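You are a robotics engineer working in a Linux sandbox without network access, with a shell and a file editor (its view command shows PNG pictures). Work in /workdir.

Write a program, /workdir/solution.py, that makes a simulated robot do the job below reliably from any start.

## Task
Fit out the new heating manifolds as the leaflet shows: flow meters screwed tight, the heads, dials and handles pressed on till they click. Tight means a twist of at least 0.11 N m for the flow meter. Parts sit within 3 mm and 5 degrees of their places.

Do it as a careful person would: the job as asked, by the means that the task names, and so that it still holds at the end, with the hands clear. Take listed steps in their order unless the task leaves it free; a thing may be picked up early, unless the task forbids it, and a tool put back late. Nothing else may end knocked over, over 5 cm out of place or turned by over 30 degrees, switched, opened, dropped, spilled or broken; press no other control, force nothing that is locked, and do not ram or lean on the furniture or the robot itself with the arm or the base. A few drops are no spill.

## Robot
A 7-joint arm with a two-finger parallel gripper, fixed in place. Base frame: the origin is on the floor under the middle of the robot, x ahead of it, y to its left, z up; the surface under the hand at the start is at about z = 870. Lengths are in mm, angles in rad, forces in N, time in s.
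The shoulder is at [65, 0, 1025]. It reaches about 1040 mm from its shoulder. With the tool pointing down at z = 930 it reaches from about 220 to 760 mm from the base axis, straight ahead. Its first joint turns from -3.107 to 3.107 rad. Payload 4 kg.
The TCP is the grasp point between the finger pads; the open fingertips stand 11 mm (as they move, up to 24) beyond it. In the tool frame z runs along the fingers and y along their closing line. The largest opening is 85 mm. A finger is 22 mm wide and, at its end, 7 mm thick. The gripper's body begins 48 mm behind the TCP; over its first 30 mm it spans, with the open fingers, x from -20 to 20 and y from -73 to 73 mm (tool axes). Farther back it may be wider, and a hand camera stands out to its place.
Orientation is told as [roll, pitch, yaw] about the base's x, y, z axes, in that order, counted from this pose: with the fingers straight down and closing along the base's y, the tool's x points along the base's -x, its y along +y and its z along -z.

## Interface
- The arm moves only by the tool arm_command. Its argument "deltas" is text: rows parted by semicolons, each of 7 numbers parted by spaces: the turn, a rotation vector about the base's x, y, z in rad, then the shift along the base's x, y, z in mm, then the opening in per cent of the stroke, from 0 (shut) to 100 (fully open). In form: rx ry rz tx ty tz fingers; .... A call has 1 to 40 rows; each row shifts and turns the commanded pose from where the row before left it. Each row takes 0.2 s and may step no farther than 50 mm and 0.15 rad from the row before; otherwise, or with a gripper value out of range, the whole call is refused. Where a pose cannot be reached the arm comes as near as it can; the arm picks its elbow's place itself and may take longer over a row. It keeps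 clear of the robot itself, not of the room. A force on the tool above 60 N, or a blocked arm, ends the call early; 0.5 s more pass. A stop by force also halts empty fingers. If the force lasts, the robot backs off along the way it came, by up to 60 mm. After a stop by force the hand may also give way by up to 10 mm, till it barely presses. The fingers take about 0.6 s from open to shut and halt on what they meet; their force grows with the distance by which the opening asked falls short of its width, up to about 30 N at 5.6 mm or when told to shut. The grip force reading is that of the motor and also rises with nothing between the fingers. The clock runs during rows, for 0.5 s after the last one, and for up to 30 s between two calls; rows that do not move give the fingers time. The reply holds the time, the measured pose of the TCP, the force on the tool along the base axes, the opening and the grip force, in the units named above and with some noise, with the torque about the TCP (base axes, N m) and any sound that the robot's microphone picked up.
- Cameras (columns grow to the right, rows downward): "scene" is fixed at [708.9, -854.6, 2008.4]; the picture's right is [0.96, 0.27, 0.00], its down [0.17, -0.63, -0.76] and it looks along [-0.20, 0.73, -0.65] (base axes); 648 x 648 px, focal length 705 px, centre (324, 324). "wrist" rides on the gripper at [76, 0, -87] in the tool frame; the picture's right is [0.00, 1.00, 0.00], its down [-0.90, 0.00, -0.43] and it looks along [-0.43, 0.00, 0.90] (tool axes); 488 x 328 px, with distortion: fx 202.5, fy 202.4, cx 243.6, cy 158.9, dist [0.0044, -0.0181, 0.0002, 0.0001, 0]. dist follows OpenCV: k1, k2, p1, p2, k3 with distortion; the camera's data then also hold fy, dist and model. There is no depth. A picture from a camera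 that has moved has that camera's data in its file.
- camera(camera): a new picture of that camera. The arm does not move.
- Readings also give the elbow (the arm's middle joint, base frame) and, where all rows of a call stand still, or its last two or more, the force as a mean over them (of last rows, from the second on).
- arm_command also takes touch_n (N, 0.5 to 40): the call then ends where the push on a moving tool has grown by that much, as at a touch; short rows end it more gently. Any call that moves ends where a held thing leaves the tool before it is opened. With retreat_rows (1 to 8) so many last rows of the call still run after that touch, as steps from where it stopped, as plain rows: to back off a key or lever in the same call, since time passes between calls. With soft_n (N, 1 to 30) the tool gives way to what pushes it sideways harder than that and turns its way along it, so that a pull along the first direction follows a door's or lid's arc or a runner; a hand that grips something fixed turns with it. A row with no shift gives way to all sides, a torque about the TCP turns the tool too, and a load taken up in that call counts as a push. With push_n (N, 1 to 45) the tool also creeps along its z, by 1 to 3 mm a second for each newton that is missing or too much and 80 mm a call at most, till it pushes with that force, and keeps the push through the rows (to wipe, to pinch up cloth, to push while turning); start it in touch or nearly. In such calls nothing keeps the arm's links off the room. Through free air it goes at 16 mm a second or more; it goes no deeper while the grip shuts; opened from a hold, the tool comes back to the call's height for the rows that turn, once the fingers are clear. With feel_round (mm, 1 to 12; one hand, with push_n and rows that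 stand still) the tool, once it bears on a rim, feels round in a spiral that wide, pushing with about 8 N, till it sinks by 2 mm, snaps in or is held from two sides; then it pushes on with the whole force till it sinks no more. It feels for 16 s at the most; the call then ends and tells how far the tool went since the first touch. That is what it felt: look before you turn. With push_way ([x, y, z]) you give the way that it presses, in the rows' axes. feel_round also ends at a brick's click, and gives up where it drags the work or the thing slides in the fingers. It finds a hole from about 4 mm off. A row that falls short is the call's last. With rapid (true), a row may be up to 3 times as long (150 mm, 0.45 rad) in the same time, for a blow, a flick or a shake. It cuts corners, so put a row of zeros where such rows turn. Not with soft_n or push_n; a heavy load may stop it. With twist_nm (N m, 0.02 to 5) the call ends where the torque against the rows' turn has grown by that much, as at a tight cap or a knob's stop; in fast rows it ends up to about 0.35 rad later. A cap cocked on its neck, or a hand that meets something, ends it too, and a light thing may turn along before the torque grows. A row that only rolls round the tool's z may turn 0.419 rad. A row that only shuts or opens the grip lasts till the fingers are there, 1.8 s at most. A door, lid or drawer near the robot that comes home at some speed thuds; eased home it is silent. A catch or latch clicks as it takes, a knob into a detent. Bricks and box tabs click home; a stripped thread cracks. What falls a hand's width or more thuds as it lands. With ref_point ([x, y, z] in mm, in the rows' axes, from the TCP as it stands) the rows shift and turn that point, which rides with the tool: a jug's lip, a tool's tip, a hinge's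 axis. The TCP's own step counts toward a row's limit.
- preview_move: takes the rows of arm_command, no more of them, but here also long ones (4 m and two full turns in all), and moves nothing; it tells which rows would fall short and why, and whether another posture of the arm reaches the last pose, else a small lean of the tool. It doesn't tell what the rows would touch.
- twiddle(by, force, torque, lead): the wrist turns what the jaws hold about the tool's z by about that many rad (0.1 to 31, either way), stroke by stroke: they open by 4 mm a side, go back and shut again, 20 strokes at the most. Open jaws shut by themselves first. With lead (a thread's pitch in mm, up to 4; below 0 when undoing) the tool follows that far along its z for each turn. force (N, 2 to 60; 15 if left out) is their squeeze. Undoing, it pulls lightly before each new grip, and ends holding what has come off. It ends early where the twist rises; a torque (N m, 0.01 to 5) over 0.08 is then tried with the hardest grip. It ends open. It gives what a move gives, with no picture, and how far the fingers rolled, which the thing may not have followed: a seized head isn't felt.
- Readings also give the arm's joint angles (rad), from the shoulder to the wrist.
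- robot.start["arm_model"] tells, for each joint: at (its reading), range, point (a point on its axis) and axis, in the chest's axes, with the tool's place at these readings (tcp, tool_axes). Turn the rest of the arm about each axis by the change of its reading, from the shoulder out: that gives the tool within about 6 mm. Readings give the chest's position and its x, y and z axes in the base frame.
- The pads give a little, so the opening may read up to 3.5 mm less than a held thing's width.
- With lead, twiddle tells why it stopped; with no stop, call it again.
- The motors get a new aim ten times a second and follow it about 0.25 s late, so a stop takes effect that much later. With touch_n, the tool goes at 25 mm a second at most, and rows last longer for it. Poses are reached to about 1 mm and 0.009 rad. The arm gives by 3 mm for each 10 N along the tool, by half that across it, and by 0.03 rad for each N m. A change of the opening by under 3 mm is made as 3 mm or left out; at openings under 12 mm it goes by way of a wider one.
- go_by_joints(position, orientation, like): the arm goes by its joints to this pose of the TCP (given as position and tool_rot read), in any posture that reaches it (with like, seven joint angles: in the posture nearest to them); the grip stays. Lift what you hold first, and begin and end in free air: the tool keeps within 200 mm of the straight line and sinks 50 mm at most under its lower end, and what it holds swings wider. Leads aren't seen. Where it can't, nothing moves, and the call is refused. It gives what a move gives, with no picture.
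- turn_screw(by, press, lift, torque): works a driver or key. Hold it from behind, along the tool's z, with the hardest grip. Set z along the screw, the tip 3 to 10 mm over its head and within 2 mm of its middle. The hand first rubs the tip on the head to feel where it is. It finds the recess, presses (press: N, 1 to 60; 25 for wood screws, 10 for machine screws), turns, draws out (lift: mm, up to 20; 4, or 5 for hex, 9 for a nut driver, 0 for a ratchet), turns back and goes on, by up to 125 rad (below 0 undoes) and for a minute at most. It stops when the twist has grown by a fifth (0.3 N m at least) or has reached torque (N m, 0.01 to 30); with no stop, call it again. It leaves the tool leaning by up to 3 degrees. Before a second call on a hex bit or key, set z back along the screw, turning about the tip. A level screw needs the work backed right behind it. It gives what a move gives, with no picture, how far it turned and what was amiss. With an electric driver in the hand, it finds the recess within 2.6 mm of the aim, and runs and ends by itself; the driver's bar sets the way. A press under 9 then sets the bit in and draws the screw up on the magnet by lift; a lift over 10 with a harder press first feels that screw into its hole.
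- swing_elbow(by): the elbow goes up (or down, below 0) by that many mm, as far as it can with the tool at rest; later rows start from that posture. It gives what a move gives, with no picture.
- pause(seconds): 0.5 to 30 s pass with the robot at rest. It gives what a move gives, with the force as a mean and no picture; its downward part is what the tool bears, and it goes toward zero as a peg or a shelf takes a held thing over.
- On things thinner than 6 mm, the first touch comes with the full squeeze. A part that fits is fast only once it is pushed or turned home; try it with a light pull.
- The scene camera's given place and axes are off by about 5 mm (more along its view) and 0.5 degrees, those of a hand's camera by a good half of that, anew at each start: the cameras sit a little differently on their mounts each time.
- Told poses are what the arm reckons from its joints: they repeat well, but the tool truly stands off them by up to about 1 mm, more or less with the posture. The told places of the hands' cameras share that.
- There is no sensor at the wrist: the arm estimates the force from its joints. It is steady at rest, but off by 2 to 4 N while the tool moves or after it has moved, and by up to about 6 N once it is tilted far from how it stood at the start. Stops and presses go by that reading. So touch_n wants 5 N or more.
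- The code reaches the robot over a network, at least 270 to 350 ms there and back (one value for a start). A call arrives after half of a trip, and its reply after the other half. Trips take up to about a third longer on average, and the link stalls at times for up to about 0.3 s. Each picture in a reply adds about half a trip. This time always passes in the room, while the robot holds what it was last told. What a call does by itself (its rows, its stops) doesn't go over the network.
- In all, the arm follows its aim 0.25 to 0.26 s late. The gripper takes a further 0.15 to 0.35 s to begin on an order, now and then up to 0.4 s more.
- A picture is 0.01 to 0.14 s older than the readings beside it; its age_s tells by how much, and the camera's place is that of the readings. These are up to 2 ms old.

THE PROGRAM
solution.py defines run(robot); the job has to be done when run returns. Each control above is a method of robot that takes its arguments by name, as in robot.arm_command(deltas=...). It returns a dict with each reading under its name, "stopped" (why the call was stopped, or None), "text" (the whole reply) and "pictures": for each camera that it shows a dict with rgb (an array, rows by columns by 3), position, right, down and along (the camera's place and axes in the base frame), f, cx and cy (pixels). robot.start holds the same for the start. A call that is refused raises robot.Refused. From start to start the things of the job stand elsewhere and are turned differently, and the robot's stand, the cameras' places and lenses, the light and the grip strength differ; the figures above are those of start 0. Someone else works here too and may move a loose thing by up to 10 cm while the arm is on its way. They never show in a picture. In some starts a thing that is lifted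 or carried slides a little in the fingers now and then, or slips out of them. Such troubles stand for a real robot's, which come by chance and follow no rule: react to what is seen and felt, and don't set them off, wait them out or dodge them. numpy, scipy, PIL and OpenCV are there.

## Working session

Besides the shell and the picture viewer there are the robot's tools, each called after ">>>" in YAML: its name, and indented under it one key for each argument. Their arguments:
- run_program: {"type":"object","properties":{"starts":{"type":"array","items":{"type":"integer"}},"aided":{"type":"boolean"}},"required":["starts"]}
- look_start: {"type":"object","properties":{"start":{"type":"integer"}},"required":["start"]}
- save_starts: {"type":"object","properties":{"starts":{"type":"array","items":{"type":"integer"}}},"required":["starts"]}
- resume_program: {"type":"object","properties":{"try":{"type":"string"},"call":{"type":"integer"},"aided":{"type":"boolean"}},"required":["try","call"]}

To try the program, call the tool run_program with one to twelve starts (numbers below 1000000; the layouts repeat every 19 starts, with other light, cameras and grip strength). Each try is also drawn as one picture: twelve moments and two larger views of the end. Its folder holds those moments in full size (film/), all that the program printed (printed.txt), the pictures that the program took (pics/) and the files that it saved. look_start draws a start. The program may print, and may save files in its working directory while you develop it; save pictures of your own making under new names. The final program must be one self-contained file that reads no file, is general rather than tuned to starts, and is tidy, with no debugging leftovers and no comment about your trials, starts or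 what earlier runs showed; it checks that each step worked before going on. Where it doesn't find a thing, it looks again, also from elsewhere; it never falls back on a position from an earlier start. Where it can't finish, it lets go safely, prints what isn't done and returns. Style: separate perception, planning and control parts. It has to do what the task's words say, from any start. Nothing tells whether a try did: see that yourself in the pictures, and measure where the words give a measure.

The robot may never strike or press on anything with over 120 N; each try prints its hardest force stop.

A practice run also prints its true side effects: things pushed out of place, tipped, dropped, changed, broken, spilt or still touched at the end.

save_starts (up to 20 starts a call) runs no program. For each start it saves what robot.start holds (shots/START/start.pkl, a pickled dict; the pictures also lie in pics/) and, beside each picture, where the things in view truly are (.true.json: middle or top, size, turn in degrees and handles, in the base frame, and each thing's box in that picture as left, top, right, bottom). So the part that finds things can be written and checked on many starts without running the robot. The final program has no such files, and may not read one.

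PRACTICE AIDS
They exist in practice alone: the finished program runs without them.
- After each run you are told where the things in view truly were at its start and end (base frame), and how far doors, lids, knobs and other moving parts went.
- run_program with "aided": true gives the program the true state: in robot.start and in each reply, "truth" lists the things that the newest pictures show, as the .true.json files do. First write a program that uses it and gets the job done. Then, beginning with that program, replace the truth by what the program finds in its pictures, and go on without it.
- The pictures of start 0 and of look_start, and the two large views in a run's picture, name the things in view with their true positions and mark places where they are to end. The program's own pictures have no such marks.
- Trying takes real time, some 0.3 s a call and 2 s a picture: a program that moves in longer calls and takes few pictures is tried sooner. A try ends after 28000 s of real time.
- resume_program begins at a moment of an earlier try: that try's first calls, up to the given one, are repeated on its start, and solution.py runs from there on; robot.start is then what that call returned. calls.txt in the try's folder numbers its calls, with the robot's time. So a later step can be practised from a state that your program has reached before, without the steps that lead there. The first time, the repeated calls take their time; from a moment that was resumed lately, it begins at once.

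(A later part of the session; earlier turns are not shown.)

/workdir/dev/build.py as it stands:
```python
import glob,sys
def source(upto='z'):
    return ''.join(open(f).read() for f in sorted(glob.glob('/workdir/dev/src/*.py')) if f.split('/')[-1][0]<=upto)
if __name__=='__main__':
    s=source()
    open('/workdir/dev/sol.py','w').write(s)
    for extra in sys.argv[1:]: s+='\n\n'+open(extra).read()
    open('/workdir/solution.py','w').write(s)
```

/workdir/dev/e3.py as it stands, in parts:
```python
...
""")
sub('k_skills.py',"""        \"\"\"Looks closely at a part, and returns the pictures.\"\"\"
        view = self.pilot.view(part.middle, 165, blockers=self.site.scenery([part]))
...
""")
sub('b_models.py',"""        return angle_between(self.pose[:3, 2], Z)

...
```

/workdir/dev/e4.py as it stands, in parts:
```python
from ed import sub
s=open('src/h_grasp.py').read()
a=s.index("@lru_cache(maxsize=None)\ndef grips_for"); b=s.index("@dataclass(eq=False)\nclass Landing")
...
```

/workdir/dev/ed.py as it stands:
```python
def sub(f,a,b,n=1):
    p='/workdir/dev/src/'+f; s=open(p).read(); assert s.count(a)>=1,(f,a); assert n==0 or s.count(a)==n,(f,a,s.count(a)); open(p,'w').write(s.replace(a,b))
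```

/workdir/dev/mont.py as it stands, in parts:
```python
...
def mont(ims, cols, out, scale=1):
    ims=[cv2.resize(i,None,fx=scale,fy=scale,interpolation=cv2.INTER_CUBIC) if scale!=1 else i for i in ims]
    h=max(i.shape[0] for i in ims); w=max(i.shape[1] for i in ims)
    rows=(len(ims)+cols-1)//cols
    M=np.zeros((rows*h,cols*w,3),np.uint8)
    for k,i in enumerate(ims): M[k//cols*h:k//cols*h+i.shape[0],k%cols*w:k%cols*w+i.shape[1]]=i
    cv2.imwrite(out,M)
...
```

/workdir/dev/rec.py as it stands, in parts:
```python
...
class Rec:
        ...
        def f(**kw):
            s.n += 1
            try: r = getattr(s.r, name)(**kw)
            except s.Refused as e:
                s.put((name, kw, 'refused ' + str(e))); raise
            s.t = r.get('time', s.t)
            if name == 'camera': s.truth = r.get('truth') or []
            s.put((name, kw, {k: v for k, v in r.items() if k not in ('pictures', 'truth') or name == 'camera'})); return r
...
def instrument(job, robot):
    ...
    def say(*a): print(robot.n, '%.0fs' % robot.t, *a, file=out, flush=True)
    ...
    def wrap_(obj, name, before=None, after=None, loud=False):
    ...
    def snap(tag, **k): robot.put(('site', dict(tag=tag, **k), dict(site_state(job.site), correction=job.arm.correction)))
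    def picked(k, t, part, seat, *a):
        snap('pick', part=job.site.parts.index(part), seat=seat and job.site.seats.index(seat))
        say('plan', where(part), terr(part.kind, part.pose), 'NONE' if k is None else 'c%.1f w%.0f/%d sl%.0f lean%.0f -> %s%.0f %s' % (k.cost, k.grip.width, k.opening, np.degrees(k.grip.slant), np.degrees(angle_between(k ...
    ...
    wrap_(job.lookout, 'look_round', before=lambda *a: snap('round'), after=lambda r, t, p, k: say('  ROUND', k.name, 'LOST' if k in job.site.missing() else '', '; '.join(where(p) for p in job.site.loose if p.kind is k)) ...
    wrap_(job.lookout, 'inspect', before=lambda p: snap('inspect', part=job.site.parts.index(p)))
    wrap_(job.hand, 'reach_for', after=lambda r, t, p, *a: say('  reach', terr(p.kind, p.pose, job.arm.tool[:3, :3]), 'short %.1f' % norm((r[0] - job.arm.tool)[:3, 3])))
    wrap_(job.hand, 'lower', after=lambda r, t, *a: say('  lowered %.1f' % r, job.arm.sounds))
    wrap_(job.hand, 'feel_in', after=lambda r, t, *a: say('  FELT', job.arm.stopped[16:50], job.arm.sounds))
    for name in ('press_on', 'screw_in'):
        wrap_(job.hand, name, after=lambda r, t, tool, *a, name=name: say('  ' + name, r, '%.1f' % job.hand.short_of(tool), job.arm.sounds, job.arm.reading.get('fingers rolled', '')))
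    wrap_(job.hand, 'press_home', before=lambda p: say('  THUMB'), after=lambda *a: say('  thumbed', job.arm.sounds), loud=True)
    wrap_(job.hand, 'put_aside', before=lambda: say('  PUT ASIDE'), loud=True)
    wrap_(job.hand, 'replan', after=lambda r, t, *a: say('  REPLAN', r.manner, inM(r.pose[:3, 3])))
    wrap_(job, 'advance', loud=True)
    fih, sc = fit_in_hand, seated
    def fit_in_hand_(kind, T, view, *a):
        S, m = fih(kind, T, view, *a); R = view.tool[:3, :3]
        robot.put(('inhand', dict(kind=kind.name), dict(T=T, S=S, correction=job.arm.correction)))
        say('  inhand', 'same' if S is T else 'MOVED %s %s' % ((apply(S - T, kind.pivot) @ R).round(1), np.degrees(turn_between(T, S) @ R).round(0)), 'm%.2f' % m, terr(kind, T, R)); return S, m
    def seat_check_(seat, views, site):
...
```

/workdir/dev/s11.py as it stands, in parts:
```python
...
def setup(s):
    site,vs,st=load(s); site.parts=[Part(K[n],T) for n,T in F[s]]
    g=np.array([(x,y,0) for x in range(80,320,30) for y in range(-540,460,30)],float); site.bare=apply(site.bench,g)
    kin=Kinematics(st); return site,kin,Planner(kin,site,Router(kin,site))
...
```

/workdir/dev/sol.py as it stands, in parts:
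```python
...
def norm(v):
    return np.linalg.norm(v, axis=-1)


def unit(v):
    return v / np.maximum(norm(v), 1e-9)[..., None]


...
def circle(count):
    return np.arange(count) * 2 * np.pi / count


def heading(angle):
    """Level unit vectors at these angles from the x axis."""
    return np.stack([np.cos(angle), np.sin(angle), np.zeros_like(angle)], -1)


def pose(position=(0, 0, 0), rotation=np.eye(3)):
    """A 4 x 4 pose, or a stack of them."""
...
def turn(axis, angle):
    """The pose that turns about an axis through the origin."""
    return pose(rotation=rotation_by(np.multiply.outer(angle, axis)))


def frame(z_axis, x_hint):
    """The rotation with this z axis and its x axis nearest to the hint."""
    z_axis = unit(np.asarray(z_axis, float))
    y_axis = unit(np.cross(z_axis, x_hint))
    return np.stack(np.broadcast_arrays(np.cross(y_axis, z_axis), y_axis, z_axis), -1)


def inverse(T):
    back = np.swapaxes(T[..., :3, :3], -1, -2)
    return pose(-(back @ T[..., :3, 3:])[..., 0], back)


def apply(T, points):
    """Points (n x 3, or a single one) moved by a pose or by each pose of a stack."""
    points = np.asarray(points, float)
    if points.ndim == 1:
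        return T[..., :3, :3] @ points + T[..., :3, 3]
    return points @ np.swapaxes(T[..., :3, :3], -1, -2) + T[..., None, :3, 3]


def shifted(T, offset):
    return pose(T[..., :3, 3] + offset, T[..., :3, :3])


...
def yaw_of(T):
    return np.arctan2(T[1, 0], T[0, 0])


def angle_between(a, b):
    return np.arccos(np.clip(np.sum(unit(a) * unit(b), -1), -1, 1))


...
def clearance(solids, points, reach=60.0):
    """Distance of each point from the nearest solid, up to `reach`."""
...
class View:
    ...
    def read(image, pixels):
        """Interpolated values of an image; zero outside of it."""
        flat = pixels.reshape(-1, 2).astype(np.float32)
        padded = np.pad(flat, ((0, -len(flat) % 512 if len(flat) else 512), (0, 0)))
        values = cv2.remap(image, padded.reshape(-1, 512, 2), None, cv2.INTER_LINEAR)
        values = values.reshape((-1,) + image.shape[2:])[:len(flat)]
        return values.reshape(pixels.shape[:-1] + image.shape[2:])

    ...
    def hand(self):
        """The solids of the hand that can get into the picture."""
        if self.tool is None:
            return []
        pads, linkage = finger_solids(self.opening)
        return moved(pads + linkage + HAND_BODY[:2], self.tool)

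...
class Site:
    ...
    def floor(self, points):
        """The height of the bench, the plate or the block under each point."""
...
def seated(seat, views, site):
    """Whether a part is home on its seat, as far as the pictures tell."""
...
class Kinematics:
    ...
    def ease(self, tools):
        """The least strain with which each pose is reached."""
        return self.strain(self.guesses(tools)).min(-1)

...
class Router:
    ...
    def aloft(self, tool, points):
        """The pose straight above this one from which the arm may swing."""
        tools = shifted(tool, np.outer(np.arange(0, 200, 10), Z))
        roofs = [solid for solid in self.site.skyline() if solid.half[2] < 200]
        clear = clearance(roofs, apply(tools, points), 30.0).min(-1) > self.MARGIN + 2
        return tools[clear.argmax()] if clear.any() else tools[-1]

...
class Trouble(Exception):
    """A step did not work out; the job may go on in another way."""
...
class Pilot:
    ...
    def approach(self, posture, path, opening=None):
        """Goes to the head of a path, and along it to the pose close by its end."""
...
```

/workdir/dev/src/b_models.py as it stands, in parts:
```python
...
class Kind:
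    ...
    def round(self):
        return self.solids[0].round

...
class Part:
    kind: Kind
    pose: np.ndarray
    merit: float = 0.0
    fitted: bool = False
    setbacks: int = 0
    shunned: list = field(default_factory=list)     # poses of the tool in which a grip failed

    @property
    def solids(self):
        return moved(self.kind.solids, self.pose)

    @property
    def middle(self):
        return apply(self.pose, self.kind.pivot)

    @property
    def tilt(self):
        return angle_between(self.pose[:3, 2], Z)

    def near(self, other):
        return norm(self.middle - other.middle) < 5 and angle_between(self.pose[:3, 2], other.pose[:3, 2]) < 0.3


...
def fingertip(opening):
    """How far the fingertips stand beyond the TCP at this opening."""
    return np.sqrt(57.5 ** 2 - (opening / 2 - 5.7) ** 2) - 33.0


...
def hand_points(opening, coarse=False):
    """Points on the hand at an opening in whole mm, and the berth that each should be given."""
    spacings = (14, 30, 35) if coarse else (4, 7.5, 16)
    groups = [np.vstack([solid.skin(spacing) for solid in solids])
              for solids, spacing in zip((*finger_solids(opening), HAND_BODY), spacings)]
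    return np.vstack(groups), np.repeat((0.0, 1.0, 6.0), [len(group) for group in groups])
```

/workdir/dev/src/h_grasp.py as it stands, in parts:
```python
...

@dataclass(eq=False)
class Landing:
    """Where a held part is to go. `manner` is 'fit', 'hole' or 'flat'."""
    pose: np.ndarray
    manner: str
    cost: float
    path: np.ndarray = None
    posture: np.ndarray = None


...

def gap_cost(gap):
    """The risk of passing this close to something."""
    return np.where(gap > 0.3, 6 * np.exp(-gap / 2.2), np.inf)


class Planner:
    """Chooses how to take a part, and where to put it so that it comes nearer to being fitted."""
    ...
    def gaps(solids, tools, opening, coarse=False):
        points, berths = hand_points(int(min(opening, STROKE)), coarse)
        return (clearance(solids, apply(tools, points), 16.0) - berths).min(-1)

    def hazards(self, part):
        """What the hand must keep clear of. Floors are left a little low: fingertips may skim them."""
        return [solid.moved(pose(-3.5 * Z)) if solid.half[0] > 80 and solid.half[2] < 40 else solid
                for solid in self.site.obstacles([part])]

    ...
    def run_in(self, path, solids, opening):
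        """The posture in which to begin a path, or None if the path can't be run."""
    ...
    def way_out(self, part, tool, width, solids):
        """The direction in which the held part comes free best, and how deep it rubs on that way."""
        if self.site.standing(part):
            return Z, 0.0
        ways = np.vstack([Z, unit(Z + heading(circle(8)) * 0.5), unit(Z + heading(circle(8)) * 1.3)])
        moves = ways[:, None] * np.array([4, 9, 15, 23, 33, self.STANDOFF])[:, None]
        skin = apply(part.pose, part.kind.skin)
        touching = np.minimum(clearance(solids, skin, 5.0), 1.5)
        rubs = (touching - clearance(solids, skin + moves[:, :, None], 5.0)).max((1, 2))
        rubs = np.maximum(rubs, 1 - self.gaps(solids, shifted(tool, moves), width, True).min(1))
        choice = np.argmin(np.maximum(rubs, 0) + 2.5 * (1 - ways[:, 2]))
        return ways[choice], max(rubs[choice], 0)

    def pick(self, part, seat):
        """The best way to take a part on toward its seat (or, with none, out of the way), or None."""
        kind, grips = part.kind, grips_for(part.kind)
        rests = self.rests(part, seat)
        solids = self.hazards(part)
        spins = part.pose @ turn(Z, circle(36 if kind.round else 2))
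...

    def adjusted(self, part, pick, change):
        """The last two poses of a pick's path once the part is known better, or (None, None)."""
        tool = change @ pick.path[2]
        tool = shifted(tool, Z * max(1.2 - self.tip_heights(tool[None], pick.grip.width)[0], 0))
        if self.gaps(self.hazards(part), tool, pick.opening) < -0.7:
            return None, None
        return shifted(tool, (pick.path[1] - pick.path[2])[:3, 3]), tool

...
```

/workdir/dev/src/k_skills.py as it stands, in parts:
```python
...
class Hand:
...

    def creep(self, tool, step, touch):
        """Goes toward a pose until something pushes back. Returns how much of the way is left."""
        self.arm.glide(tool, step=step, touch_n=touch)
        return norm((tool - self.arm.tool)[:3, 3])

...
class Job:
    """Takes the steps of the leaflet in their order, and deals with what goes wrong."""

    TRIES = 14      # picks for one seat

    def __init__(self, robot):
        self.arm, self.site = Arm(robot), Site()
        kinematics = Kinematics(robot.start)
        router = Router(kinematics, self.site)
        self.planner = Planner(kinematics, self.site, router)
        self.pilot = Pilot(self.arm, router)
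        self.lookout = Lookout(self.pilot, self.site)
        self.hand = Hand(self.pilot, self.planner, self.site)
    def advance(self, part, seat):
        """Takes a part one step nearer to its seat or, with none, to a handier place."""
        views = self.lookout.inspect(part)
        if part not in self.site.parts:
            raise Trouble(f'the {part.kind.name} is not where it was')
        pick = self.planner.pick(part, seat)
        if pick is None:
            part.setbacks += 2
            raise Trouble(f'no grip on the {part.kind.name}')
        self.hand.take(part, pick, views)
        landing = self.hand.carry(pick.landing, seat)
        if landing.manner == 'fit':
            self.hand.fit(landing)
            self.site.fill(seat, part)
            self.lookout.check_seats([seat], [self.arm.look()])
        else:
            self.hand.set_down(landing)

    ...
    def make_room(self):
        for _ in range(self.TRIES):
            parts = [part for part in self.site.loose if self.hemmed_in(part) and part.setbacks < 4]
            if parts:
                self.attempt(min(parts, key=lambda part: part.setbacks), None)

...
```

```bash
cd /workdir/dev; export OMP_NUM_THREADS=1; cat > e5.py <<'E'
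from ed import sub
sub('h_grasp.py',"""def gap_cost(gap):""","""@dataclass(eq=False)
class Drag:
    \"\"\"How a part is drawn along under the shut fingertips. The path ends on top of it.\"\"\"
    path: np.ndarray
    posture: np.ndarray
    shift: np.ndarray


def gap_cost(gap):""")
sub('h_grasp.py',"""        moves = ways[:, None] * np.array([4, 9, 15, 23, 33, self.STANDOFF])[:, None]
        skin = apply(part.pose, part.kind.skin)
        touching = np.minimum(clearance(solids, skin, 5.0), 1.5)
        rubs = (touching - clearance(solids, skin + moves[:, :, None], 5.0)).max((1, 2))
        rubs = np.maximum(rubs, 1 - self.gaps(solids, shifted(tool, moves), width, True).min(1))
        choice = np.argmin(np.maximum(rubs, 0) + 2.5 * (1 - ways[:, 2]))
        return ways[choice], max(rubs[choice], 0)
""","""        moves = ways[:, None] * np.array([4, 9, 15, 23, 33, self.STANDOFF])[:, None]
        rubs = np.maximum(self.rubs(part, moves, solids).max(1),
                          1 - self.gaps(solids, shifted(tool, moves), width, True).min(1))
        choice = np.argmin(rubs + 2.5 * (1 - ways[:, 2]))
        return ways[choice], rubs[choice]

    @staticmethod
    def rubs(part, moves, solids):
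        \"\"\"How deep a part would rub on these solids after each of these moves.\"\"\"
        skin = apply(part.pose, part.kind.skin)
        touching = np.minimum(clearance(solids, skin, 5.0), 1.5)
        return np.maximum(touching - clearance(solids, skin + moves[..., None, :], 5.0), 0).max(-1)
""")
sub('h_grasp.py',"""    def adjusted(self, part, pick, change):""","""    def drag(self, part):
        \"\"\"The best way to draw a part out of a spot in which it can't be gripped, or None.\"\"\"
        solids, start = self.hazards(part), part.pose
        moves = heading(circle(24))[:, None] * np.arange(10, 81, 10)[:, None]
        ends = part.middle + moves
        rubs = np.maximum.accumulate(self.rubs(part, moves, solids), 1)
        edge = apply(inverse(self.site.bench), ends)[..., 0]
        safe = (rubs < 3) & (edge > np.minimum(edge[:, :1] - 1, 0) + 30 + 70 * (edge < edge[:, :1]))
        safe &= self.site.floor(ends) == self.site.floor(part.middle)
        costs = rubs + norm(moves) / 25 - clearance(solids[1:], ends + Z * 15, 70.0) / 8
        options = []
        for shift in moves[safe][np.argsort(costs[safe])]:
            if len(options) < 6 and all(norm(shift - drag.shift) > 19 for _, drag in options):
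                drag = self.fingertips_on(part, shift, solids)
                if drag:
                    part.pose = shifted(start, shift)
                    pick = self.pick(part, None)
                    part.pose = start
                    options.append(((pick.cost if pick else 40) + norm(shift) / 25, drag))
        return min(options, key=lambda option: option[0])[1] if options else None

    def fingertips_on(self, part, shift, solids):
        \"\"\"How the shut fingertips can be set on top of a part and moved by this shift, or None.\"\"\"
        skin = apply(part.pose, part.kind.skin)
        top = skin[skin[:, 2] > skin[:, 2].max() - 1.5].mean(0)
        ways = np.vstack([-Z] + [unit(heading(circle(8)) * slope - Z) for slope in (0.3, 0.7)])
        tools = pose(top, frame(ways, X))[:, None] @ turn(Z, circle(16)) @ pose(-Z * fingertip(0))
        tools = tools.reshape(-1, 4, 4)
        costs = self.kinematics.ease(tools) + 4 * angle_between(tools[:, :3, 2], -Z)
        sweeps = shifted(tools[:, None], np.linspace(0 * shift, shift, 4))
        costs += gap_cost(self.gaps(solids, sweeps, 0, True).min(1))
        for i in np.argsort(costs)[:min(np.isfinite(costs).sum(), 5)]:
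            near = shifted(tools[i], Z * 25)
            path = np.array([self.router.aloft(near, hand_points(0, True)[0]), near, tools[i]])
            joints = self.run_in(path, solids, 0)
            if joints is not None and self.gaps(solids, sweeps[i], 0).min() > 1:
                return Drag(path, joints, shift)
        return None

    def adjusted(self, part, pick, change):""")
sub('k_skills.py',"""    def creep(self, tool, step, touch):""","""    def drag(self, part, drag):
        \"\"\"Draws a part along the bench with the shut fingertips.\"\"\"
        arm = self.arm
        self.pilot.approach(drag.posture, drag.path, 0)
        if self.creep(shifted(drag.path[2], -Z * 5), 2.5, self.TOUCH) > 0.5:
            start = arm.tool
            self.creep(shifted(start, drag.shift), 4, 15)
            part.pose = shifted(part.pose, (arm.tool - start)[:3, 3] * (1, 1, 0))
        arm.shift(Z * 25, step=10)

    def creep(self, tool, step, touch):""")
sub('k_skills.py',"""        if pick is None:
            part.setbacks += 2
            raise Trouble(f'no grip on the {part.kind.name}')
""","""        if pick is None or pick.cost > 18 + 4 * part.drags:
            drag = self.planner.drag(part)
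            part.drags += 1
            if drag:
                self.hand.drag(part, drag)
                return
        if pick is None:
            raise Trouble(f'no grip on the {part.kind.name}')
""")
sub('b_models.py',"""    setbacks: int = 0
""","""    setbacks: int = 0
    drags: int = 0
""")
s=open('rec.py').read()
s=s.replace("    wrap_(job.hand, 'put_aside'","    wrap_(job.planner, 'drag', after=lambda r, t, p: say('  DRAG', r and (r.shift @ job.site.manifold[:3, :3]).round(), '%.1fs' % t))\n    wrap_(job.hand, 'put_aside'")
s=s.replace("        snap('pick', part=","        if any(f.name == 'drag' for f in traceback.extract_stack()): return\n        snap('pick', part=")
open('rec.py','w').write(s)
E
python e5.py; python build.py rec.py; cat > q7.py <<'E'
from s11 import *
for s,at in eval(sys.argv[1]):
    site,kin,pl=setup(s)
    p=min(site.parts,key=lambda p:norm(apply(inverse(site.manifold),p.middle)[:2]-at))
    t=time.time(); k=pl.drag(p); t=time.time()-t
    if k is None: print(s,at,'NONE %.1f'%t); continue
    T=inverse(site.manifold)@k.path[2]
    p.pose=shifted(p.pose,k.shift); q=pl.pick(p,None)
    print(s,at,(k.shift@site.manifold[:3,:3]).round(),f"{t:.1f}s",T[:3,3].round(),T[:3,2].round(2),T[:3,1].round(2),q and q.cost)
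E
python q7.py "[(12,(4,12)),(17,(-4,26)),(12,(100,-295)),(14,(-8,-145)),(11,(-106,235)),(10,(232,-386)),(18,(226,-404))]"
```

```text
12 (4, 12) [  0. -10.   0.] 2.2s [ 7.  8. 65.] [ 0.  0. -1.] [ 0. -1.  0.] 23.198861199065085
17 (-4, 26) [ 8. 29.  0.] 5.5s [-3. 30. 65.] [ 0.  0. -1.] [ 0. -1.  0.] 13.42602595095743
12 (100, -295) [19. -5.  0.] 4.9s [  93. -298.   40.] [ 0.  0. -1.] [-0.92  0.38  0.  ] 9.226002449405255
14 (-8, -145) [ -3. -10.   0.] 1.5s [  -8. -160.   65.] [ 0.  0. -1.] [-0.38 -0.92  0.  ] 19.50034882136541
11 (-106, 235) NONE 0.0
10 (232, -386) [-60.   0.   0.] 3.0s [ 215. -391.   34.] [ 0.41  0.41 -0.82] [0.   0.9  0.44] 9.83476070117291
18 (226, -404) [-50.   0.   0.] 3.7s [ 219. -406.   36.] [ 0.57 -0.   -0.82] [-0.82  0.   -0.57] 7.614949156691435
```

```bash
cd /workdir/dev; export OMP_NUM_THREADS=1; cat > e6.py <<'E'
from ed import sub
sub('b_models.py',"""    drags: int = 0
""","")
sub('k_skills.py',"""        if pick is None or pick.cost > 18 + 4 * part.drags:
            drag = self.planner.drag(part)
            part.drags += 1
            if drag:
                self.hand.drag(part, drag)
                return
        if pick is None:
            raise Trouble(f'no grip on the {part.kind.name}')
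""","""        if pick is None or (pick.cost > self.AWKWARD and part.setbacks < 3):
            if not part.setbacks:
                raise Trouble(f'the {part.kind.name} is hard to get at; others go first')
            drag = self.planner.drag(part, pick.cost - 2 if pick else np.inf)
            if drag:
                part.setbacks += 1
                self.hand.drag(part, drag)
                return
        if pick is None:
            raise Trouble(f'no grip on the {part.kind.name}')
""")
sub('k_skills.py',"""    TRIES = 14      # picks for one seat
""","""    TRIES = 18      # picks for one seat
    AWKWARD = 16    # the cost of a pick from which on a part had better be drawn into the open
""")
sub('k_skills.py',"part.setbacks < 4]","part.setbacks < 6]")
sub('h_grasp.py',"""    def drag(self, part):
        \"\"\"The best way to draw a part out of a spot in which it can't be gripped, or None.\"\"\"
        solids, start = self.hazards(part), part.pose
        moves = heading(circle(24))[:, None] * np.arange(10, 81, 10)[:, None]
        ends = part.middle + moves
        rubs = np.maximum.accumulate(self.rubs(part, moves, solids), 1)
        edge = apply(inverse(self.site.bench), ends)[..., 0]
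        safe = (rubs < 3) & (edge > np.minimum(edge[:, :1] - 1, 0) + 30 + 70 * (edge < edge[:, :1]))
        safe &= self.site.floor(ends) == self.site.floor(part.middle)
        costs = rubs + norm(moves) / 25 - clearance(solids[1:], ends + Z * 15, 70.0) / 8
        options = []
        for shift in moves[safe][np.argsort(costs[safe])]:
            if len(options) < 6 and all(norm(shift - drag.shift) > 19 for _, drag in options):
                drag = self.fingertips_on(part, shift, solids)
                if drag:
                    part.pose = shifted(start, shift)
                    pick = self.pick(part, None)
                    part.pose = start
                    options.append(((pick.cost if pick else 40) + norm(shift) / 25, drag))
        return min(options, key=lambda option: option[0])[1] if options else None
""","""    def drag(self, part, limit):
        \"\"\"The best way to draw a part to where a pick costs less than the limit, or None.\"\"\"
        site, solids, start = self.site, self.hazards(part), part.pose
        moves = heading(yaw_of(site.manifold) + circle(24))[:, None] * np.arange(10, 81, 10)[:, None]
        ends = part.middle + moves
        rubs = np.maximum.accumulate(self.rubs(part, moves, solids), 1)
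        now, then = (apply(inverse(site.bench), points)[..., 0] for points in (part.middle, ends))
        safe = (rubs < 3) & (then > min(now - 3, 100)) & (site.floor(ends) == site.floor(part.middle))
        costs = rubs + norm(moves) / 25 - clearance(solids[1:], ends + Z * 15, 70.0) / 8
        best, tried = None, []
        for shift in moves[safe][np.argsort(costs[safe])]:
            if len(tried) < 7 and all(norm(shift - other) > 19 for other in tried):
                tried.append(shift)
                part.pose = shifted(start, shift)
                pick = self.pick(part, None)
                part.pose = start
                cost = (pick.cost if pick else 40) + norm(shift) / 25
                drag = cost < limit and self.fingertips_on(part, shift, solids)
                if drag:
                    best, limit = drag, cost
        return best
""")
s=open('rec.py').read()
s=s.replace("after=lambda r, t, p: say('  DRAG'","after=lambda r, t, p, l: say('  DRAG'")
open('rec.py','w').write(s)
E
python e6.py; python build.py rec.py; sed -i 's/pl.drag(p)/pl.drag(p,np.inf)/' q7.py;  python q7.py "[(17,(-4,26)),(14,(-8,-145)),(11,(-106,235))]"
```

```text
17 (-4, 26) [ 8. 29.  0.] 6.1s [-3. 30. 65.] [ 0.  0. -1.] [ 0. -1.  0.] 13.432034960797317
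14 (-8, -145) [ -3. -10.   0.] 1.4s [  -8. -160.   65.] [ 0.  0. -1.] [-0.38 -0.92  0.  ] 19.49671435285955
11 (-106, 235) [ 0. 30.  0.] 6.7s [-105.  241.   52.] [ 0.  0. -1.] [-1.  0.  0.] 12.501462793421528
```

>>> run_program:
  starts: [12,17,14,5,10,11,1,0]
  aided: true

```text
start 12: the program ran to its end; ended at 3022 s after 1211 calls; force stops 0; side effects: none; picture: runs/017_start12/film.png
truly, at the start (base frame, mm): valve insert middle [516.0, 306.0, 888.0], turned -70.0 degrees; valve insert middle [713.0, 158.0, 888.0], turned -98.0 degrees; valve insert middle [658.0, 351.0, 888.0], turned -139.0 degrees; valve insert middle [640.0, 211.0, 888.0], turned -97.0 degrees; flow meter middle [413.0, 272.0, 895.0], turned -86.0 degrees; valve head middle [508.0, -335.0, 890.0], turned 167.0 degrees; flow meter middle [477.0, 267.0, 895.0], turned -104.0 degrees; valve head middle [648.0, -304.0, 890.0], turned 104.0 degrees; flow meter middle [662.0, 489.0, 883.0], turned -39.0 degrees; valve head middle [429.0, -411.0, 890.0], turned 78.0 degrees; flow meter middle [483.0, 194.0, 895.0], turned 122.0 degrees; valve head middle [659.0, -41.0, 890.0], turned 100.0 degrees; dial thermometer middle [684.0, 434.0, 886.0], turned 93.0 degrees; wing handle middle [663.0, -141.0, 878.0], turned 69.0 degrees; dial thermometer middle [421.0, 568.0, 886.0], turned 77.0 degrees; wing handle middle [583.0, -123.0, 878.0], turned 116.0 degrees
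truly, at the end (base frame, mm): flow meter middle [442.0, 65.0, 967.0], turned -53.0 degrees; valve head middle [526.0, -60.0, 964.0], turned -16.0 degrees; flow meter middle [442.0, 115.0, 967.0], turned -75.0 degrees; valve head middle [526.0, -10.0, 964.0], turned -48.0 degrees; flow meter middle [442.0, 15.0, 967.0], turned -114.0 degrees; valve head middle [526.0, 90.0, 964.0], turned -38.0 degrees; flow meter middle [442.0, -35.0, 967.0], turned -122.0 degrees; valve head middle [526.0, 40.0, 964.0], turned 141.0 degrees; dial thermometer middle [442.0, 173.0, 946.0], turned -158.0 degrees; wing handle middle [442.0, 238.0, 950.0], turned -90.0 degrees; dial thermometer middle [526.0, 173.0, 946.0], turned 109.0 degrees; wing handle middle [526.0, 238.0, 950.0], turned -90.0 degrees; brackets drawer middle [846.0, 154.0, 1063.0], slid to 0.0 (shut 0.0, open 160.0); dowels drawer middle [846.0, 154.0, 1145.0], slid to 0.0 (shut 0.0, open 160.0); coach screws drawer middle [846.0, 154.0, 981.0], slid to 0.0 (shut 0.0, open 160.0); blocks drawer middle [846.0, 18.0, 1063.0], slid to 0.0 (shut 0.0, open 160.0)
truly, parts that move: brackets drawer slides from 0 (shut) to 160 (open) mm: 0 at the start, 0 to 0 on the way, 0 at the end; dowels drawer slides from 0 (shut) to 160 (open) mm: 0 at the start, 0 to 0 on the way, 0 at the end; coach screws drawer slides from 0 (shut) to 160 (open) mm: 0 at the start, 0 to 0 on the way, 0 at the end; blocks drawer slides from 0 (shut) to 160 (open) mm: 0 at the start, 0 to 0 on the way, 0 at the end
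All parts are fitted.

start 17: the program ran to its end; ended at 2380 s after 994 calls; force stops 0; side effects: none; picture: runs/017_start17/film.png
truly, at the start (base frame, mm): valve insert middle [667.0, -49.0, 888.0], turned -31.0 degrees; valve insert middle [384.0, 49.0, 888.0], turned -124.0 degrees; valve insert middle [376.0, 145.0, 888.0], turned -126.0 degrees; valve insert middle [712.0, 55.0, 888.0], turned -145.0 degrees; flow meter middle [478.0, -12.0, 895.0], turned -101.0 degrees; valve head middle [384.0, -356.0, 890.0], turned 115.0 degrees; flow meter middle [601.0, -85.0, 883.0], turned -99.0 degrees; valve head middle [650.0, -264.0, 890.0], turned -147.0 degrees; flow meter middle [595.0, 2.0, 883.0], turned -54.0 degrees; valve head middle [487.0, -565.0, 890.0], turned -12.0 degrees; flow meter middle [548.0, 322.0, 883.0], turned 7.0 degrees; valve head middle [531.0, -371.0, 890.0], turned 72.0 degrees; dial thermometer middle [663.0, 158.0, 886.0], turned -150.0 degrees; wing handle middle [583.0, -525.0, 878.0], turned 58.0 degrees; dial thermometer middle [390.0, 364.0, 886.0], turned -97.0 degrees; wing handle middle [422.0, -494.0, 878.0], turned 174.0 degrees
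truly, at the end (base frame, mm): flow meter middle [442.0, -185.0, 967.0], turned -4.0 degrees; valve head middle [526.0, -160.0, 964.0], turned -116.0 degrees; flow meter middle [442.0, -85.0, 967.0], turned 105.0 degrees; valve head middle [526.0, -260.0, 964.0], turned -57.0 degrees; flow meter middle [442.0, -135.0, 967.0], turned 165.0 degrees; valve head middle [526.0, -210.0, 964.0], turned 59.0 degrees; flow meter middle [442.0, -235.0, 967.0], turned 149.0 degrees; valve head middle [526.0, -110.0, 964.0], turned -89.0 degrees; dial thermometer middle [442.0, -27.0, 946.0], turned 155.0 degrees; wing handle middle [442.0, 38.0, 950.0], turned -90.0 degrees; dial thermometer middle [526.0, -27.0, 946.0], turned -123.0 degrees; wing handle middle [526.0, 38.0, 950.0], turned -90.0 degrees; brackets drawer middle [846.0, -46.0, 1063.0], slid to 0.0 (shut 0.0, open 160.0); dowels drawer middle [846.0, -46.0, 1145.0], slid to 0.0 (shut 0.0, open 160.0); coach screws drawer middle [846.0, -46.0, 981.0], slid to 0.0 (shut 0.0, open 160.0); blocks drawer middle [846.0, -182.0, 1063.0], slid to 0.0 (shut 0.0, open 160.0)
truly, parts that move: brackets drawer slides from 0 (shut) to 160 (open) mm: 0 at the start, 0 to 0 on the way, 0 at the end; dowels drawer slides from 0 (shut) to 160 (open) mm: 0 at the start, 0 to 0 on the way, 0 at the end; coach screws drawer slides from 0 (shut) to 160 (open) mm: 0 at the start, 0 to 0 on the way, 0 at the end; blocks drawer slides from 0 (shut) to 160 (open) mm: 0 at the start, 0 to 0 on the way, 0 at the end
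All parts are fitted.

start 14: the program ran to its end; ended at 2031 s after 811 calls; force stops 0; side effects: none; picture: runs/017_start14/film.png
truly, at the start (base frame, mm): valve insert middle [445.0, 561.0, 888.0], turned -31.0 degrees; valve insert middle [328.0, 171.0, 888.0], turned -149.0 degrees; valve insert middle [667.0, 201.0, 888.0], turned -17.0 degrees; valve insert middle [591.0, 142.0, 888.0], turned 174.0 degrees; flow meter middle [508.0, 297.0, 883.0], turned 165.0 degrees; valve head middle [343.0, -180.0, 890.0], turned 149.0 degrees; flow meter middle [538.0, 108.0, 883.0], turned 10.0 degrees; valve head middle [364.0, -342.0, 890.0], turned 75.0 degrees; flow meter middle [426.0, 28.0, 895.0], turned 87.0 degrees; valve head middle [440.0, -173.0, 890.0], turned -30.0 degrees; flow meter middle [539.0, 409.0, 883.0], turned 63.0 degrees; valve head middle [444.0, -272.0, 890.0], turned -89.0 degrees; dial thermometer middle [336.0, 277.0, 886.0], turned -112.0 degrees; wing handle middle [525.0, -253.0, 878.0], turned -10.0 degrees; dial thermometer middle [367.0, 590.0, 886.0], turned 109.0 degrees; wing handle middle [459.0, -414.0, 878.0], turned -97.0 degrees
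truly, at the end (base frame, mm): flow meter middle [392.0, 65.0, 967.0], turned 135.0 degrees; valve head middle [476.0, -60.0, 964.0], turned 93.0 degrees; flow meter middle [392.0, 115.0, 967.0], turned 33.0 degrees; valve head middle [476.0, 40.0, 964.0], turned 62.0 degrees; flow meter middle [392.0, -35.0, 967.0], turned -116.0 degrees; valve head middle [476.0, 90.0, 964.0], turned 104.0 degrees; flow meter middle [392.0, 15.0, 967.0], turned 144.0 degrees; valve head middle [476.0, -10.0, 964.0], turned -126.0 degrees; dial thermometer middle [392.0, 173.0, 946.0], turned -16.0 degrees; wing handle middle [392.0, 238.0, 950.0], turned 90.0 degrees; dial thermometer middle [476.0, 173.0, 946.0], turned 7.0 degrees; wing handle middle [476.0, 238.0, 950.0], turned 90.0 degrees; brackets drawer middle [796.0, 154.0, 1063.0], slid to 0.0 (shut 0.0, open 160.0); dowels drawer middle [796.0, 154.0, 1145.0], slid to 0.0 (shut 0.0, open 160.0); jointing biscuit middle [756.0, 18.0, 1130.0], turned -88.0 degrees; coach screws drawer middle [796.0, 154.0, 981.0], slid to 0.0 (shut 0.0, open 160.0)
truly, parts that move: brackets drawer slides from 0 (shut) to 160 (open) mm: 0 at the start, 0 to 0 on the way, 0 at the end; dowels drawer slides from 0 (shut) to 160 (open) mm: 0 at the start, 0 to 0 on the way, 0 at the end; coach screws drawer slides from 0 (shut) to 160 (open) mm: 0 at the start, 0 to 0 on the way, 0 at the end
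All parts are fitted.

start 5: the program ran to its end; ended at 2693 s after 1126 calls; force stops 0; side effects: none; picture: runs/017_start5/film.png
truly, at the start (base frame, mm): valve insert middle [678.0, 156.0, 888.0], turned 159.0 degrees; valve insert middle [529.0, 288.0, 888.0], turned 153.0 degrees; valve insert middle [711.0, 319.0, 888.0], turned -17.0 degrees; valve insert middle [580.0, 305.0, 888.0], turned -31.0 degrees; flow meter middle [377.0, 365.0, 883.0], turned -79.0 degrees; valve head middle [653.0, 50.0, 890.0], turned 169.0 degrees; flow meter middle [375.0, 133.0, 883.0], turned -93.0 degrees; valve head middle [676.0, -172.0, 890.0], turned 87.0 degrees; flow meter middle [489.0, 205.0, 895.0], turned 64.0 degrees; valve head middle [548.0, -230.0, 890.0], turned -76.0 degrees; flow meter middle [617.0, 496.0, 883.0], turned -70.0 degrees; valve head middle [725.0, -290.0, 890.0], turned -1.0 degrees; dial thermometer middle [533.0, 529.0, 890.0], turned 5.0 degrees; wing handle middle [532.0, -363.0, 878.0], turned 48.0 degrees; dial thermometer middle [428.0, 568.0, 886.0], turned 28.0 degrees; wing handle middle [468.0, -275.0, 878.0], turned -33.0 degrees
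truly, at the end (base frame, mm): flow meter middle [442.0, -35.0, 967.0], turned -50.0 degrees; valve head middle [526.0, 90.0, 963.0], turned 50.0 degrees; flow meter middle [442.0, 115.0, 967.0], turned -12.0 degrees; valve head middle [526.0, 40.0, 964.0], turned 94.0 degrees; flow meter middle [442.0, 65.0, 967.0], turned 75.0 degrees; valve head middle [526.0, -60.0, 964.0], turned 140.0 degrees; flow meter middle [442.0, 15.0, 967.0], turned -168.0 degrees; valve head middle [526.0, -10.0, 964.0], turned 103.0 degrees; dial thermometer middle [442.0, 173.0, 946.0], turned 51.0 degrees; wing handle middle [442.0, 238.0, 950.0], turned 90.0 degrees; dial thermometer middle [526.0, 173.0, 947.0], turned -19.0 degrees; wing handle middle [526.0, 238.0, 950.0], turned -90.0 degrees; brackets drawer middle [846.0, 154.0, 1063.0], slid to 0.0 (shut 0.0, open 160.0); dowels drawer middle [846.0, 154.0, 1145.0], slid to 0.0 (shut 0.0, open 160.0); coach screws drawer middle [846.0, 154.0, 981.0], slid to 0.0 (shut 0.0, open 160.0); blocks drawer middle [846.0, 18.0, 1063.0], slid to 0.0 (shut 0.0, open 160.0)
truly, parts that move: brackets drawer slides from 0 (shut) to 160 (open) mm: 0 at the start, 0 to 0 on the way, 0 at the end; dowels drawer slides from 0 (shut) to 160 (open) mm: 0 at the start, 0 to 0 on the way, 0 at the end; coach screws drawer slides from 0 (shut) to 160 (open) mm: 0 at the start, 0 to 0 on the way, 0 at the end; blocks drawer slides from 0 (shut) to 160 (open) mm: 0 at the start, 0 to 0 on the way, 0 at the end
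All parts are fitted.

start 10: the program ran to its end; ended at 2598 s after 1070 calls; force stops 0; side effects: none; picture: runs/017_start10/film.png
truly, at the start (base frame, mm): valve insert middle [561.0, 203.0, 888.0], turned -97.0 degrees; valve insert middle [545.0, 305.0, 888.0], turned 87.0 degrees; valve insert middle [289.0, 295.0, 888.0], turned -17.0 degrees; valve insert middle [519.0, 208.0, 888.0], turned 100.0 degrees; flow meter middle [503.0, 459.0, 883.0], turned 110.0 degrees; valve head middle [424.0, -200.0, 890.0], turned 117.0 degrees; flow meter middle [423.0, 540.0, 883.0], turned 178.0 degrees; valve head middle [520.0, 16.0, 890.0], turned 88.0 degrees; flow meter middle [457.0, 226.0, 895.0], turned -94.0 degrees; valve head middle [331.0, -287.0, 890.0], turned -56.0 degrees; flow meter middle [310.0, 533.0, 883.0], turned 177.0 degrees; valve head middle [465.0, -396.0, 890.0], turned 49.0 degrees; dial thermometer middle [433.0, 304.0, 883.0], turned 43.0 degrees; wing handle middle [613.0, -213.0, 878.0], turned 52.0 degrees; dial thermometer middle [529.0, 378.0, 886.0], turned 145.0 degrees; wing handle middle [323.0, -172.0, 878.0], turned 33.0 degrees
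truly, at the end (base frame, mm): flow meter middle [342.0, 115.0, 967.0], turned -138.0 degrees; valve head middle [426.0, 90.0, 964.0], turned -41.0 degrees; flow meter middle [342.0, 15.0, 967.0], turned -124.0 degrees; valve head middle [426.0, -60.0, 964.0], turned -79.0 degrees; flow meter middle [342.0, 65.0, 967.0], turned -114.0 degrees; valve head middle [426.0, 40.0, 964.0], turned 64.0 degrees; flow meter middle [342.0, -35.0, 967.0], turned -132.0 degrees; valve head middle [426.0, -11.0, 964.0], turned -169.0 degrees; dial thermometer middle [342.0, 173.0, 946.0], turned 135.0 degrees; wing handle middle [615.0, -212.0, 878.0], turned 52.0 degrees; dial thermometer middle [426.0, 173.0, 946.0], turned 125.0 degrees; wing handle middle [426.0, 238.0, 950.0], turned 90.0 degrees; nickel bars drawer middle [746.0, 331.0, 1063.0], slid to 0.0 (shut 0.0, open 160.0); brass pulls drawer middle [746.0, 331.0, 1145.0], slid to 0.0 (shut 0.0, open 160.0); brackets drawer middle [746.0, 154.0, 1063.0], slid to 0.0 (shut 0.0, open 160.0); dowels drawer middle [746.0, 154.0, 1145.0], slid to 0.0 (shut 0.0, open 160.0)
truly, parts that move: nickel bars drawer slides from 0 (shut) to 160 (open) mm: 0 at the start, 0 to 0 on the way, 0 at the end; brass pulls drawer slides from 0 (shut) to 160 (open) mm: 0 at the start, 0 to 0 on the way, 0 at the end; brackets drawer slides from 0 (shut) to 160 (open) mm: 0 at the start, 0 to 0 on the way, 0 at the end; dowels drawer slides from 0 (shut) to 160 (open) mm: 0 at the start, 0 to 0 on the way, 0 at the end
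Not fitted: red handle.

start 11: the program ran to its end; ended at 2059 s after 801 calls; force stops 0; side effects: none; picture: runs/017_start11/film.png
truly, at the start (base frame, mm): valve insert middle [564.0, 354.0, 888.0], turned 17.0 degrees; valve insert middle [333.0, 255.0, 888.0], turned 64.0 degrees; valve insert middle [654.0, 193.0, 888.0], turned 21.0 degrees; valve insert middle [375.0, 600.0, 888.0], turned -149.0 degrees; flow meter middle [327.0, 399.0, 883.0], turned -96.0 degrees; valve head middle [472.0, -353.0, 890.0], turned -110.0 degrees; flow meter middle [324.0, 177.0, 886.0], turned -135.0 degrees; valve head middle [573.0, -318.0, 890.0], turned 101.0 degrees; flow meter middle [591.0, 154.0, 883.0], turned 98.0 degrees; valve head middle [424.0, -210.0, 890.0], turned 111.0 degrees; flow meter middle [321.0, 326.0, 883.0], turned -97.0 degrees; valve head middle [573.0, -107.0, 890.0], turned 85.0 degrees; dial thermometer middle [636.0, 373.0, 886.0], turned 143.0 degrees; wing handle middle [398.0, -335.0, 878.0], turned 90.0 degrees; dial thermometer middle [434.0, 167.0, 898.0], turned 56.0 degrees; wing handle middle [430.0, -457.0, 878.0], turned -157.0 degrees
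truly, at the end (base frame, mm): flow meter middle [392.0, -35.0, 967.0], turned -135.0 degrees; valve head middle [476.0, 90.0, 964.0], turned 166.0 degrees; flow meter middle [392.0, 15.0, 967.0], turned 76.0 degrees; valve head middle [476.0, -60.0, 964.0], turned -20.0 degrees; flow meter middle [392.0, 115.0, 967.0], turned 156.0 degrees; valve head middle [476.0, -10.0, 964.0], turned 132.0 degrees; flow meter middle [392.0, 65.0, 967.0], turned -48.0 degrees; valve head middle [476.0, 40.0, 964.0], turned -157.0 degrees; dial thermometer middle [392.0, 173.0, 946.0], turned -97.0 degrees; wing handle middle [392.0, 238.0, 950.0], turned -90.0 degrees; dial thermometer middle [476.0, 173.0, 946.0], turned -136.0 degrees; wing handle middle [476.0, 238.0, 950.0], turned 90.0 degrees; brackets drawer middle [796.0, 154.0, 1063.0], slid to 0.0 (shut 0.0, open 160.0); dowels drawer middle [796.0, 154.0, 1145.0], slid to 0.0 (shut 0.0, open 160.0); coach screws drawer middle [796.0, 154.0, 981.0], slid to 0.0 (shut 0.0, open 160.0); nickel bars drawer middle [796.0, 331.0, 1063.0], slid to 0.0 (shut 0.0, open 160.0)
truly, parts that move: brackets drawer slides from 0 (shut) to 160 (open) mm: 0 at the start, 0 to 0 on the way, 0 at the end; dowels drawer slides from 0 (shut) to 160 (open) mm: 0 at the start, 0 to 0 on the way, 0 at the end; coach screws drawer slides from 0 (shut) to 160 (open) mm: 0 at the start, 0 to 0 on the way, 0 at the end; nickel bars drawer slides from 0 (shut) to 160 (open) mm: 0 at the start, 0 to 0 on the way, 0 at the end
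All parts are fitted.

start 1: the program ran to its end; ended at 2011 s after 783 calls; force stops 0; side effects: none; picture: runs/017_start1/film.png
truly, at the start (base frame, mm): valve insert middle [430.0, 189.0, 888.0], turned 83.0 degrees; valve insert middle [653.0, -65.0, 888.0], turned -166.0 degrees; valve insert middle [425.0, -41.0, 888.0], turned 156.0 degrees; valve insert middle [508.0, 364.0, 888.0], turned -81.0 degrees; flow meter middle [689.0, 103.0, 883.0], turned 162.0 degrees; valve head middle [598.0, -433.0, 890.0], turned -116.0 degrees; flow meter middle [643.0, 231.0, 883.0], turned -140.0 degrees; valve head middle [474.0, -605.0, 890.0], turned -48.0 degrees; flow meter middle [620.0, 95.0, 883.0], turned 82.0 degrees; valve head middle [464.0, -364.0, 890.0], turned 149.0 degrees; flow meter middle [652.0, 185.0, 883.0], turned 159.0 degrees; valve head middle [510.0, -506.0, 890.0], turned -88.0 degrees; dial thermometer middle [574.0, 306.0, 894.0], turned -128.0 degrees; wing handle middle [709.0, -486.0, 878.0], turned 141.0 degrees; dial thermometer middle [533.0, 60.0, 898.0], turned 160.0 degrees; wing handle middle [602.0, -673.0, 878.0], turned 124.0 degrees
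truly, at the end (base frame, mm): flow meter middle [492.0, -85.0, 967.0], turned 141.0 degrees; valve head middle [576.0, -210.0, 964.0], turned -27.0 degrees; flow meter middle [492.0, -235.0, 967.0], turned -141.0 degrees; valve head middle [576.0, -160.0, 964.0], turned -17.0 degrees; flow meter middle [492.0, -135.0, 967.0], turned 152.0 degrees; valve head middle [576.0, -110.0, 964.0], turned -18.0 degrees; flow meter middle [492.0, -185.0, 967.0], turned 37.0 degrees; valve head middle [576.0, -260.0, 964.0], turned 174.0 degrees; dial thermometer middle [492.0, -27.0, 946.0], turned 54.0 degrees; wing handle middle [492.0, 38.0, 950.0], turned -90.0 degrees; dial thermometer middle [576.0, -27.0, 946.0], turned -39.0 degrees; wing handle middle [576.0, 38.0, 950.0], turned 90.0 degrees; brackets drawer middle [896.0, -46.0, 1063.0], slid to 0.0 (shut 0.0, open 160.0); dowels drawer middle [896.0, -46.0, 1145.0], slid to 0.0 (shut 0.0, open 160.0); coach screws drawer middle [896.0, -46.0, 981.0], slid to 0.0 (shut 0.0, open 160.0); nickel bars drawer middle [896.0, 131.0, 1063.0], slid to 0.0 (shut 0.0, open 160.0)
truly, parts that move: brackets drawer slides from 0 (shut) to 160 (open) mm: 0 at the start, 0 to 0 on the way, 0 at the end; dowels drawer slides from 0 (shut) to 160 (open) mm: 0 at the start, 0 to 0 on the way, 0 at the end; coach screws drawer slides from 0 (shut) to 160 (open) mm: 0 at the start, 0 to 0 on the way, 0 at the end; nickel bars drawer slides from 0 (shut) to 160 (open) mm: 0 at the start, 0 to 0 on the way, 0 at the end
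All parts are fitted.

start 0: the program ran to its end; ended at 2732 s after 1619 calls; force stops 0; side effects: none; picture: runs/017_start0/film.png
truly, at the start (base frame, mm): valve insert middle [292.0, 478.0, 888.0], turned 49.0 degrees; valve insert middle [146.0, 354.0, 888.0], turned -173.0 degrees; valve insert middle [-51.0, 535.0, 888.0], turned -155.0 degrees; valve insert middle [-30.0, 510.0, 881.0], turned 36.0 degrees; flow meter middle [238.0, 302.0, 895.0], turned 149.0 degrees; valve head middle [629.0, -11.0, 890.0], turned 9.0 degrees; flow meter middle [190.0, 396.0, 883.0], turned 149.0 degrees; valve head middle [600.0, 171.0, 890.0], turned 51.0 degrees; flow meter middle [226.0, 505.0, 883.0], turned 142.0 degrees; valve head middle [680.0, 77.0, 890.0], turned 174.0 degrees; flow meter middle [332.0, 425.0, 883.0], turned 19.0 degrees; valve head middle [511.0, 326.0, 890.0], turned -133.0 degrees; dial thermometer middle [11.0, 589.0, 886.0], turned -47.0 degrees; wing handle middle [703.0, -171.0, 878.0], turned 109.0 degrees; dial thermometer middle [102.0, 582.0, 886.0], turned -70.0 degrees; wing handle middle [786.0, 69.0, 878.0], turned -126.0 degrees
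truly, at the end (base frame, mm): valve insert middle [2.0, 478.0, 907.0], turned 88.0 degrees; flow meter middle [267.0, 217.0, 967.0], turned -152.0 degrees; valve head middle [379.0, 224.0, 964.0], turned -34.0 degrees; flow meter middle [373.0, 111.0, 967.0], turned -178.0 degrees; valve head middle [344.0, 259.0, 964.0], turned 101.0 degrees; flow meter middle [302.0, 182.0, 967.0], turned 50.0 degrees; valve head middle [680.0, 77.0, 890.0], turned 174.0 degrees; flow meter middle [337.0, 146.0, 967.0], turned 91.0 degrees; valve head middle [414.0, 188.0, 964.0], turned 14.0 degrees; dial thermometer middle [225.0, 258.0, 946.0], turned -80.0 degrees; wing handle middle [180.0, 304.0, 950.0], turned -45.0 degrees; dial thermometer middle [285.0, 318.0, 946.0], turned 13.0 degrees; wing handle middle [239.0, 363.0, 950.0], turned -45.0 degrees; nickel bars drawer middle [399.0, 655.0, 1063.0], slid to 0.0 (shut 0.0, open 160.0); brass pulls drawer middle [399.0, 655.0, 1145.0], slid to 0.0 (shut 0.0, open 160.0); brackets drawer middle [524.0, 530.0, 1063.0], slid to 0.0 (shut 0.0, open 160.0)
truly, parts that move: washers drawer slides from 0 (shut) to 160 (open) mm: 0 at the start, 0 to 0 on the way, 0 at the end; mending drawer slides from 0 (shut) to 160 (open) mm: 0 at the start, 0 to 0 on the way, 0 at the end; mirror plates drawer slides from 0 (shut) to 160 (open) mm: 0 at the start, 0 to 0 on the way, 0 at the end; coach screws drawer slides from 0 (shut) to 160 (open) mm: 0 at the start, 0 to 0 on the way, 0 at the end; wedges drawer slides from 0 (shut) to 160 (open) mm: 0 at the start, 0 to 0 on the way, 0 at the end; top bolts drawer slides from 0 (shut) to 160 (open) mm: 0 at the start, 0 to 0 on the way, 0 at the end; keys drawer slides from 0 (shut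) to 160 (open) mm: -0 at the start, -0 to -0 on the way, -0 at the end; wedge pins drawer slides from 0 (shut) to 160 (open) mm: 0 at the start, 0 to 0 on the way, 0 at the end
Not fitted: valve insert, valve head.
```

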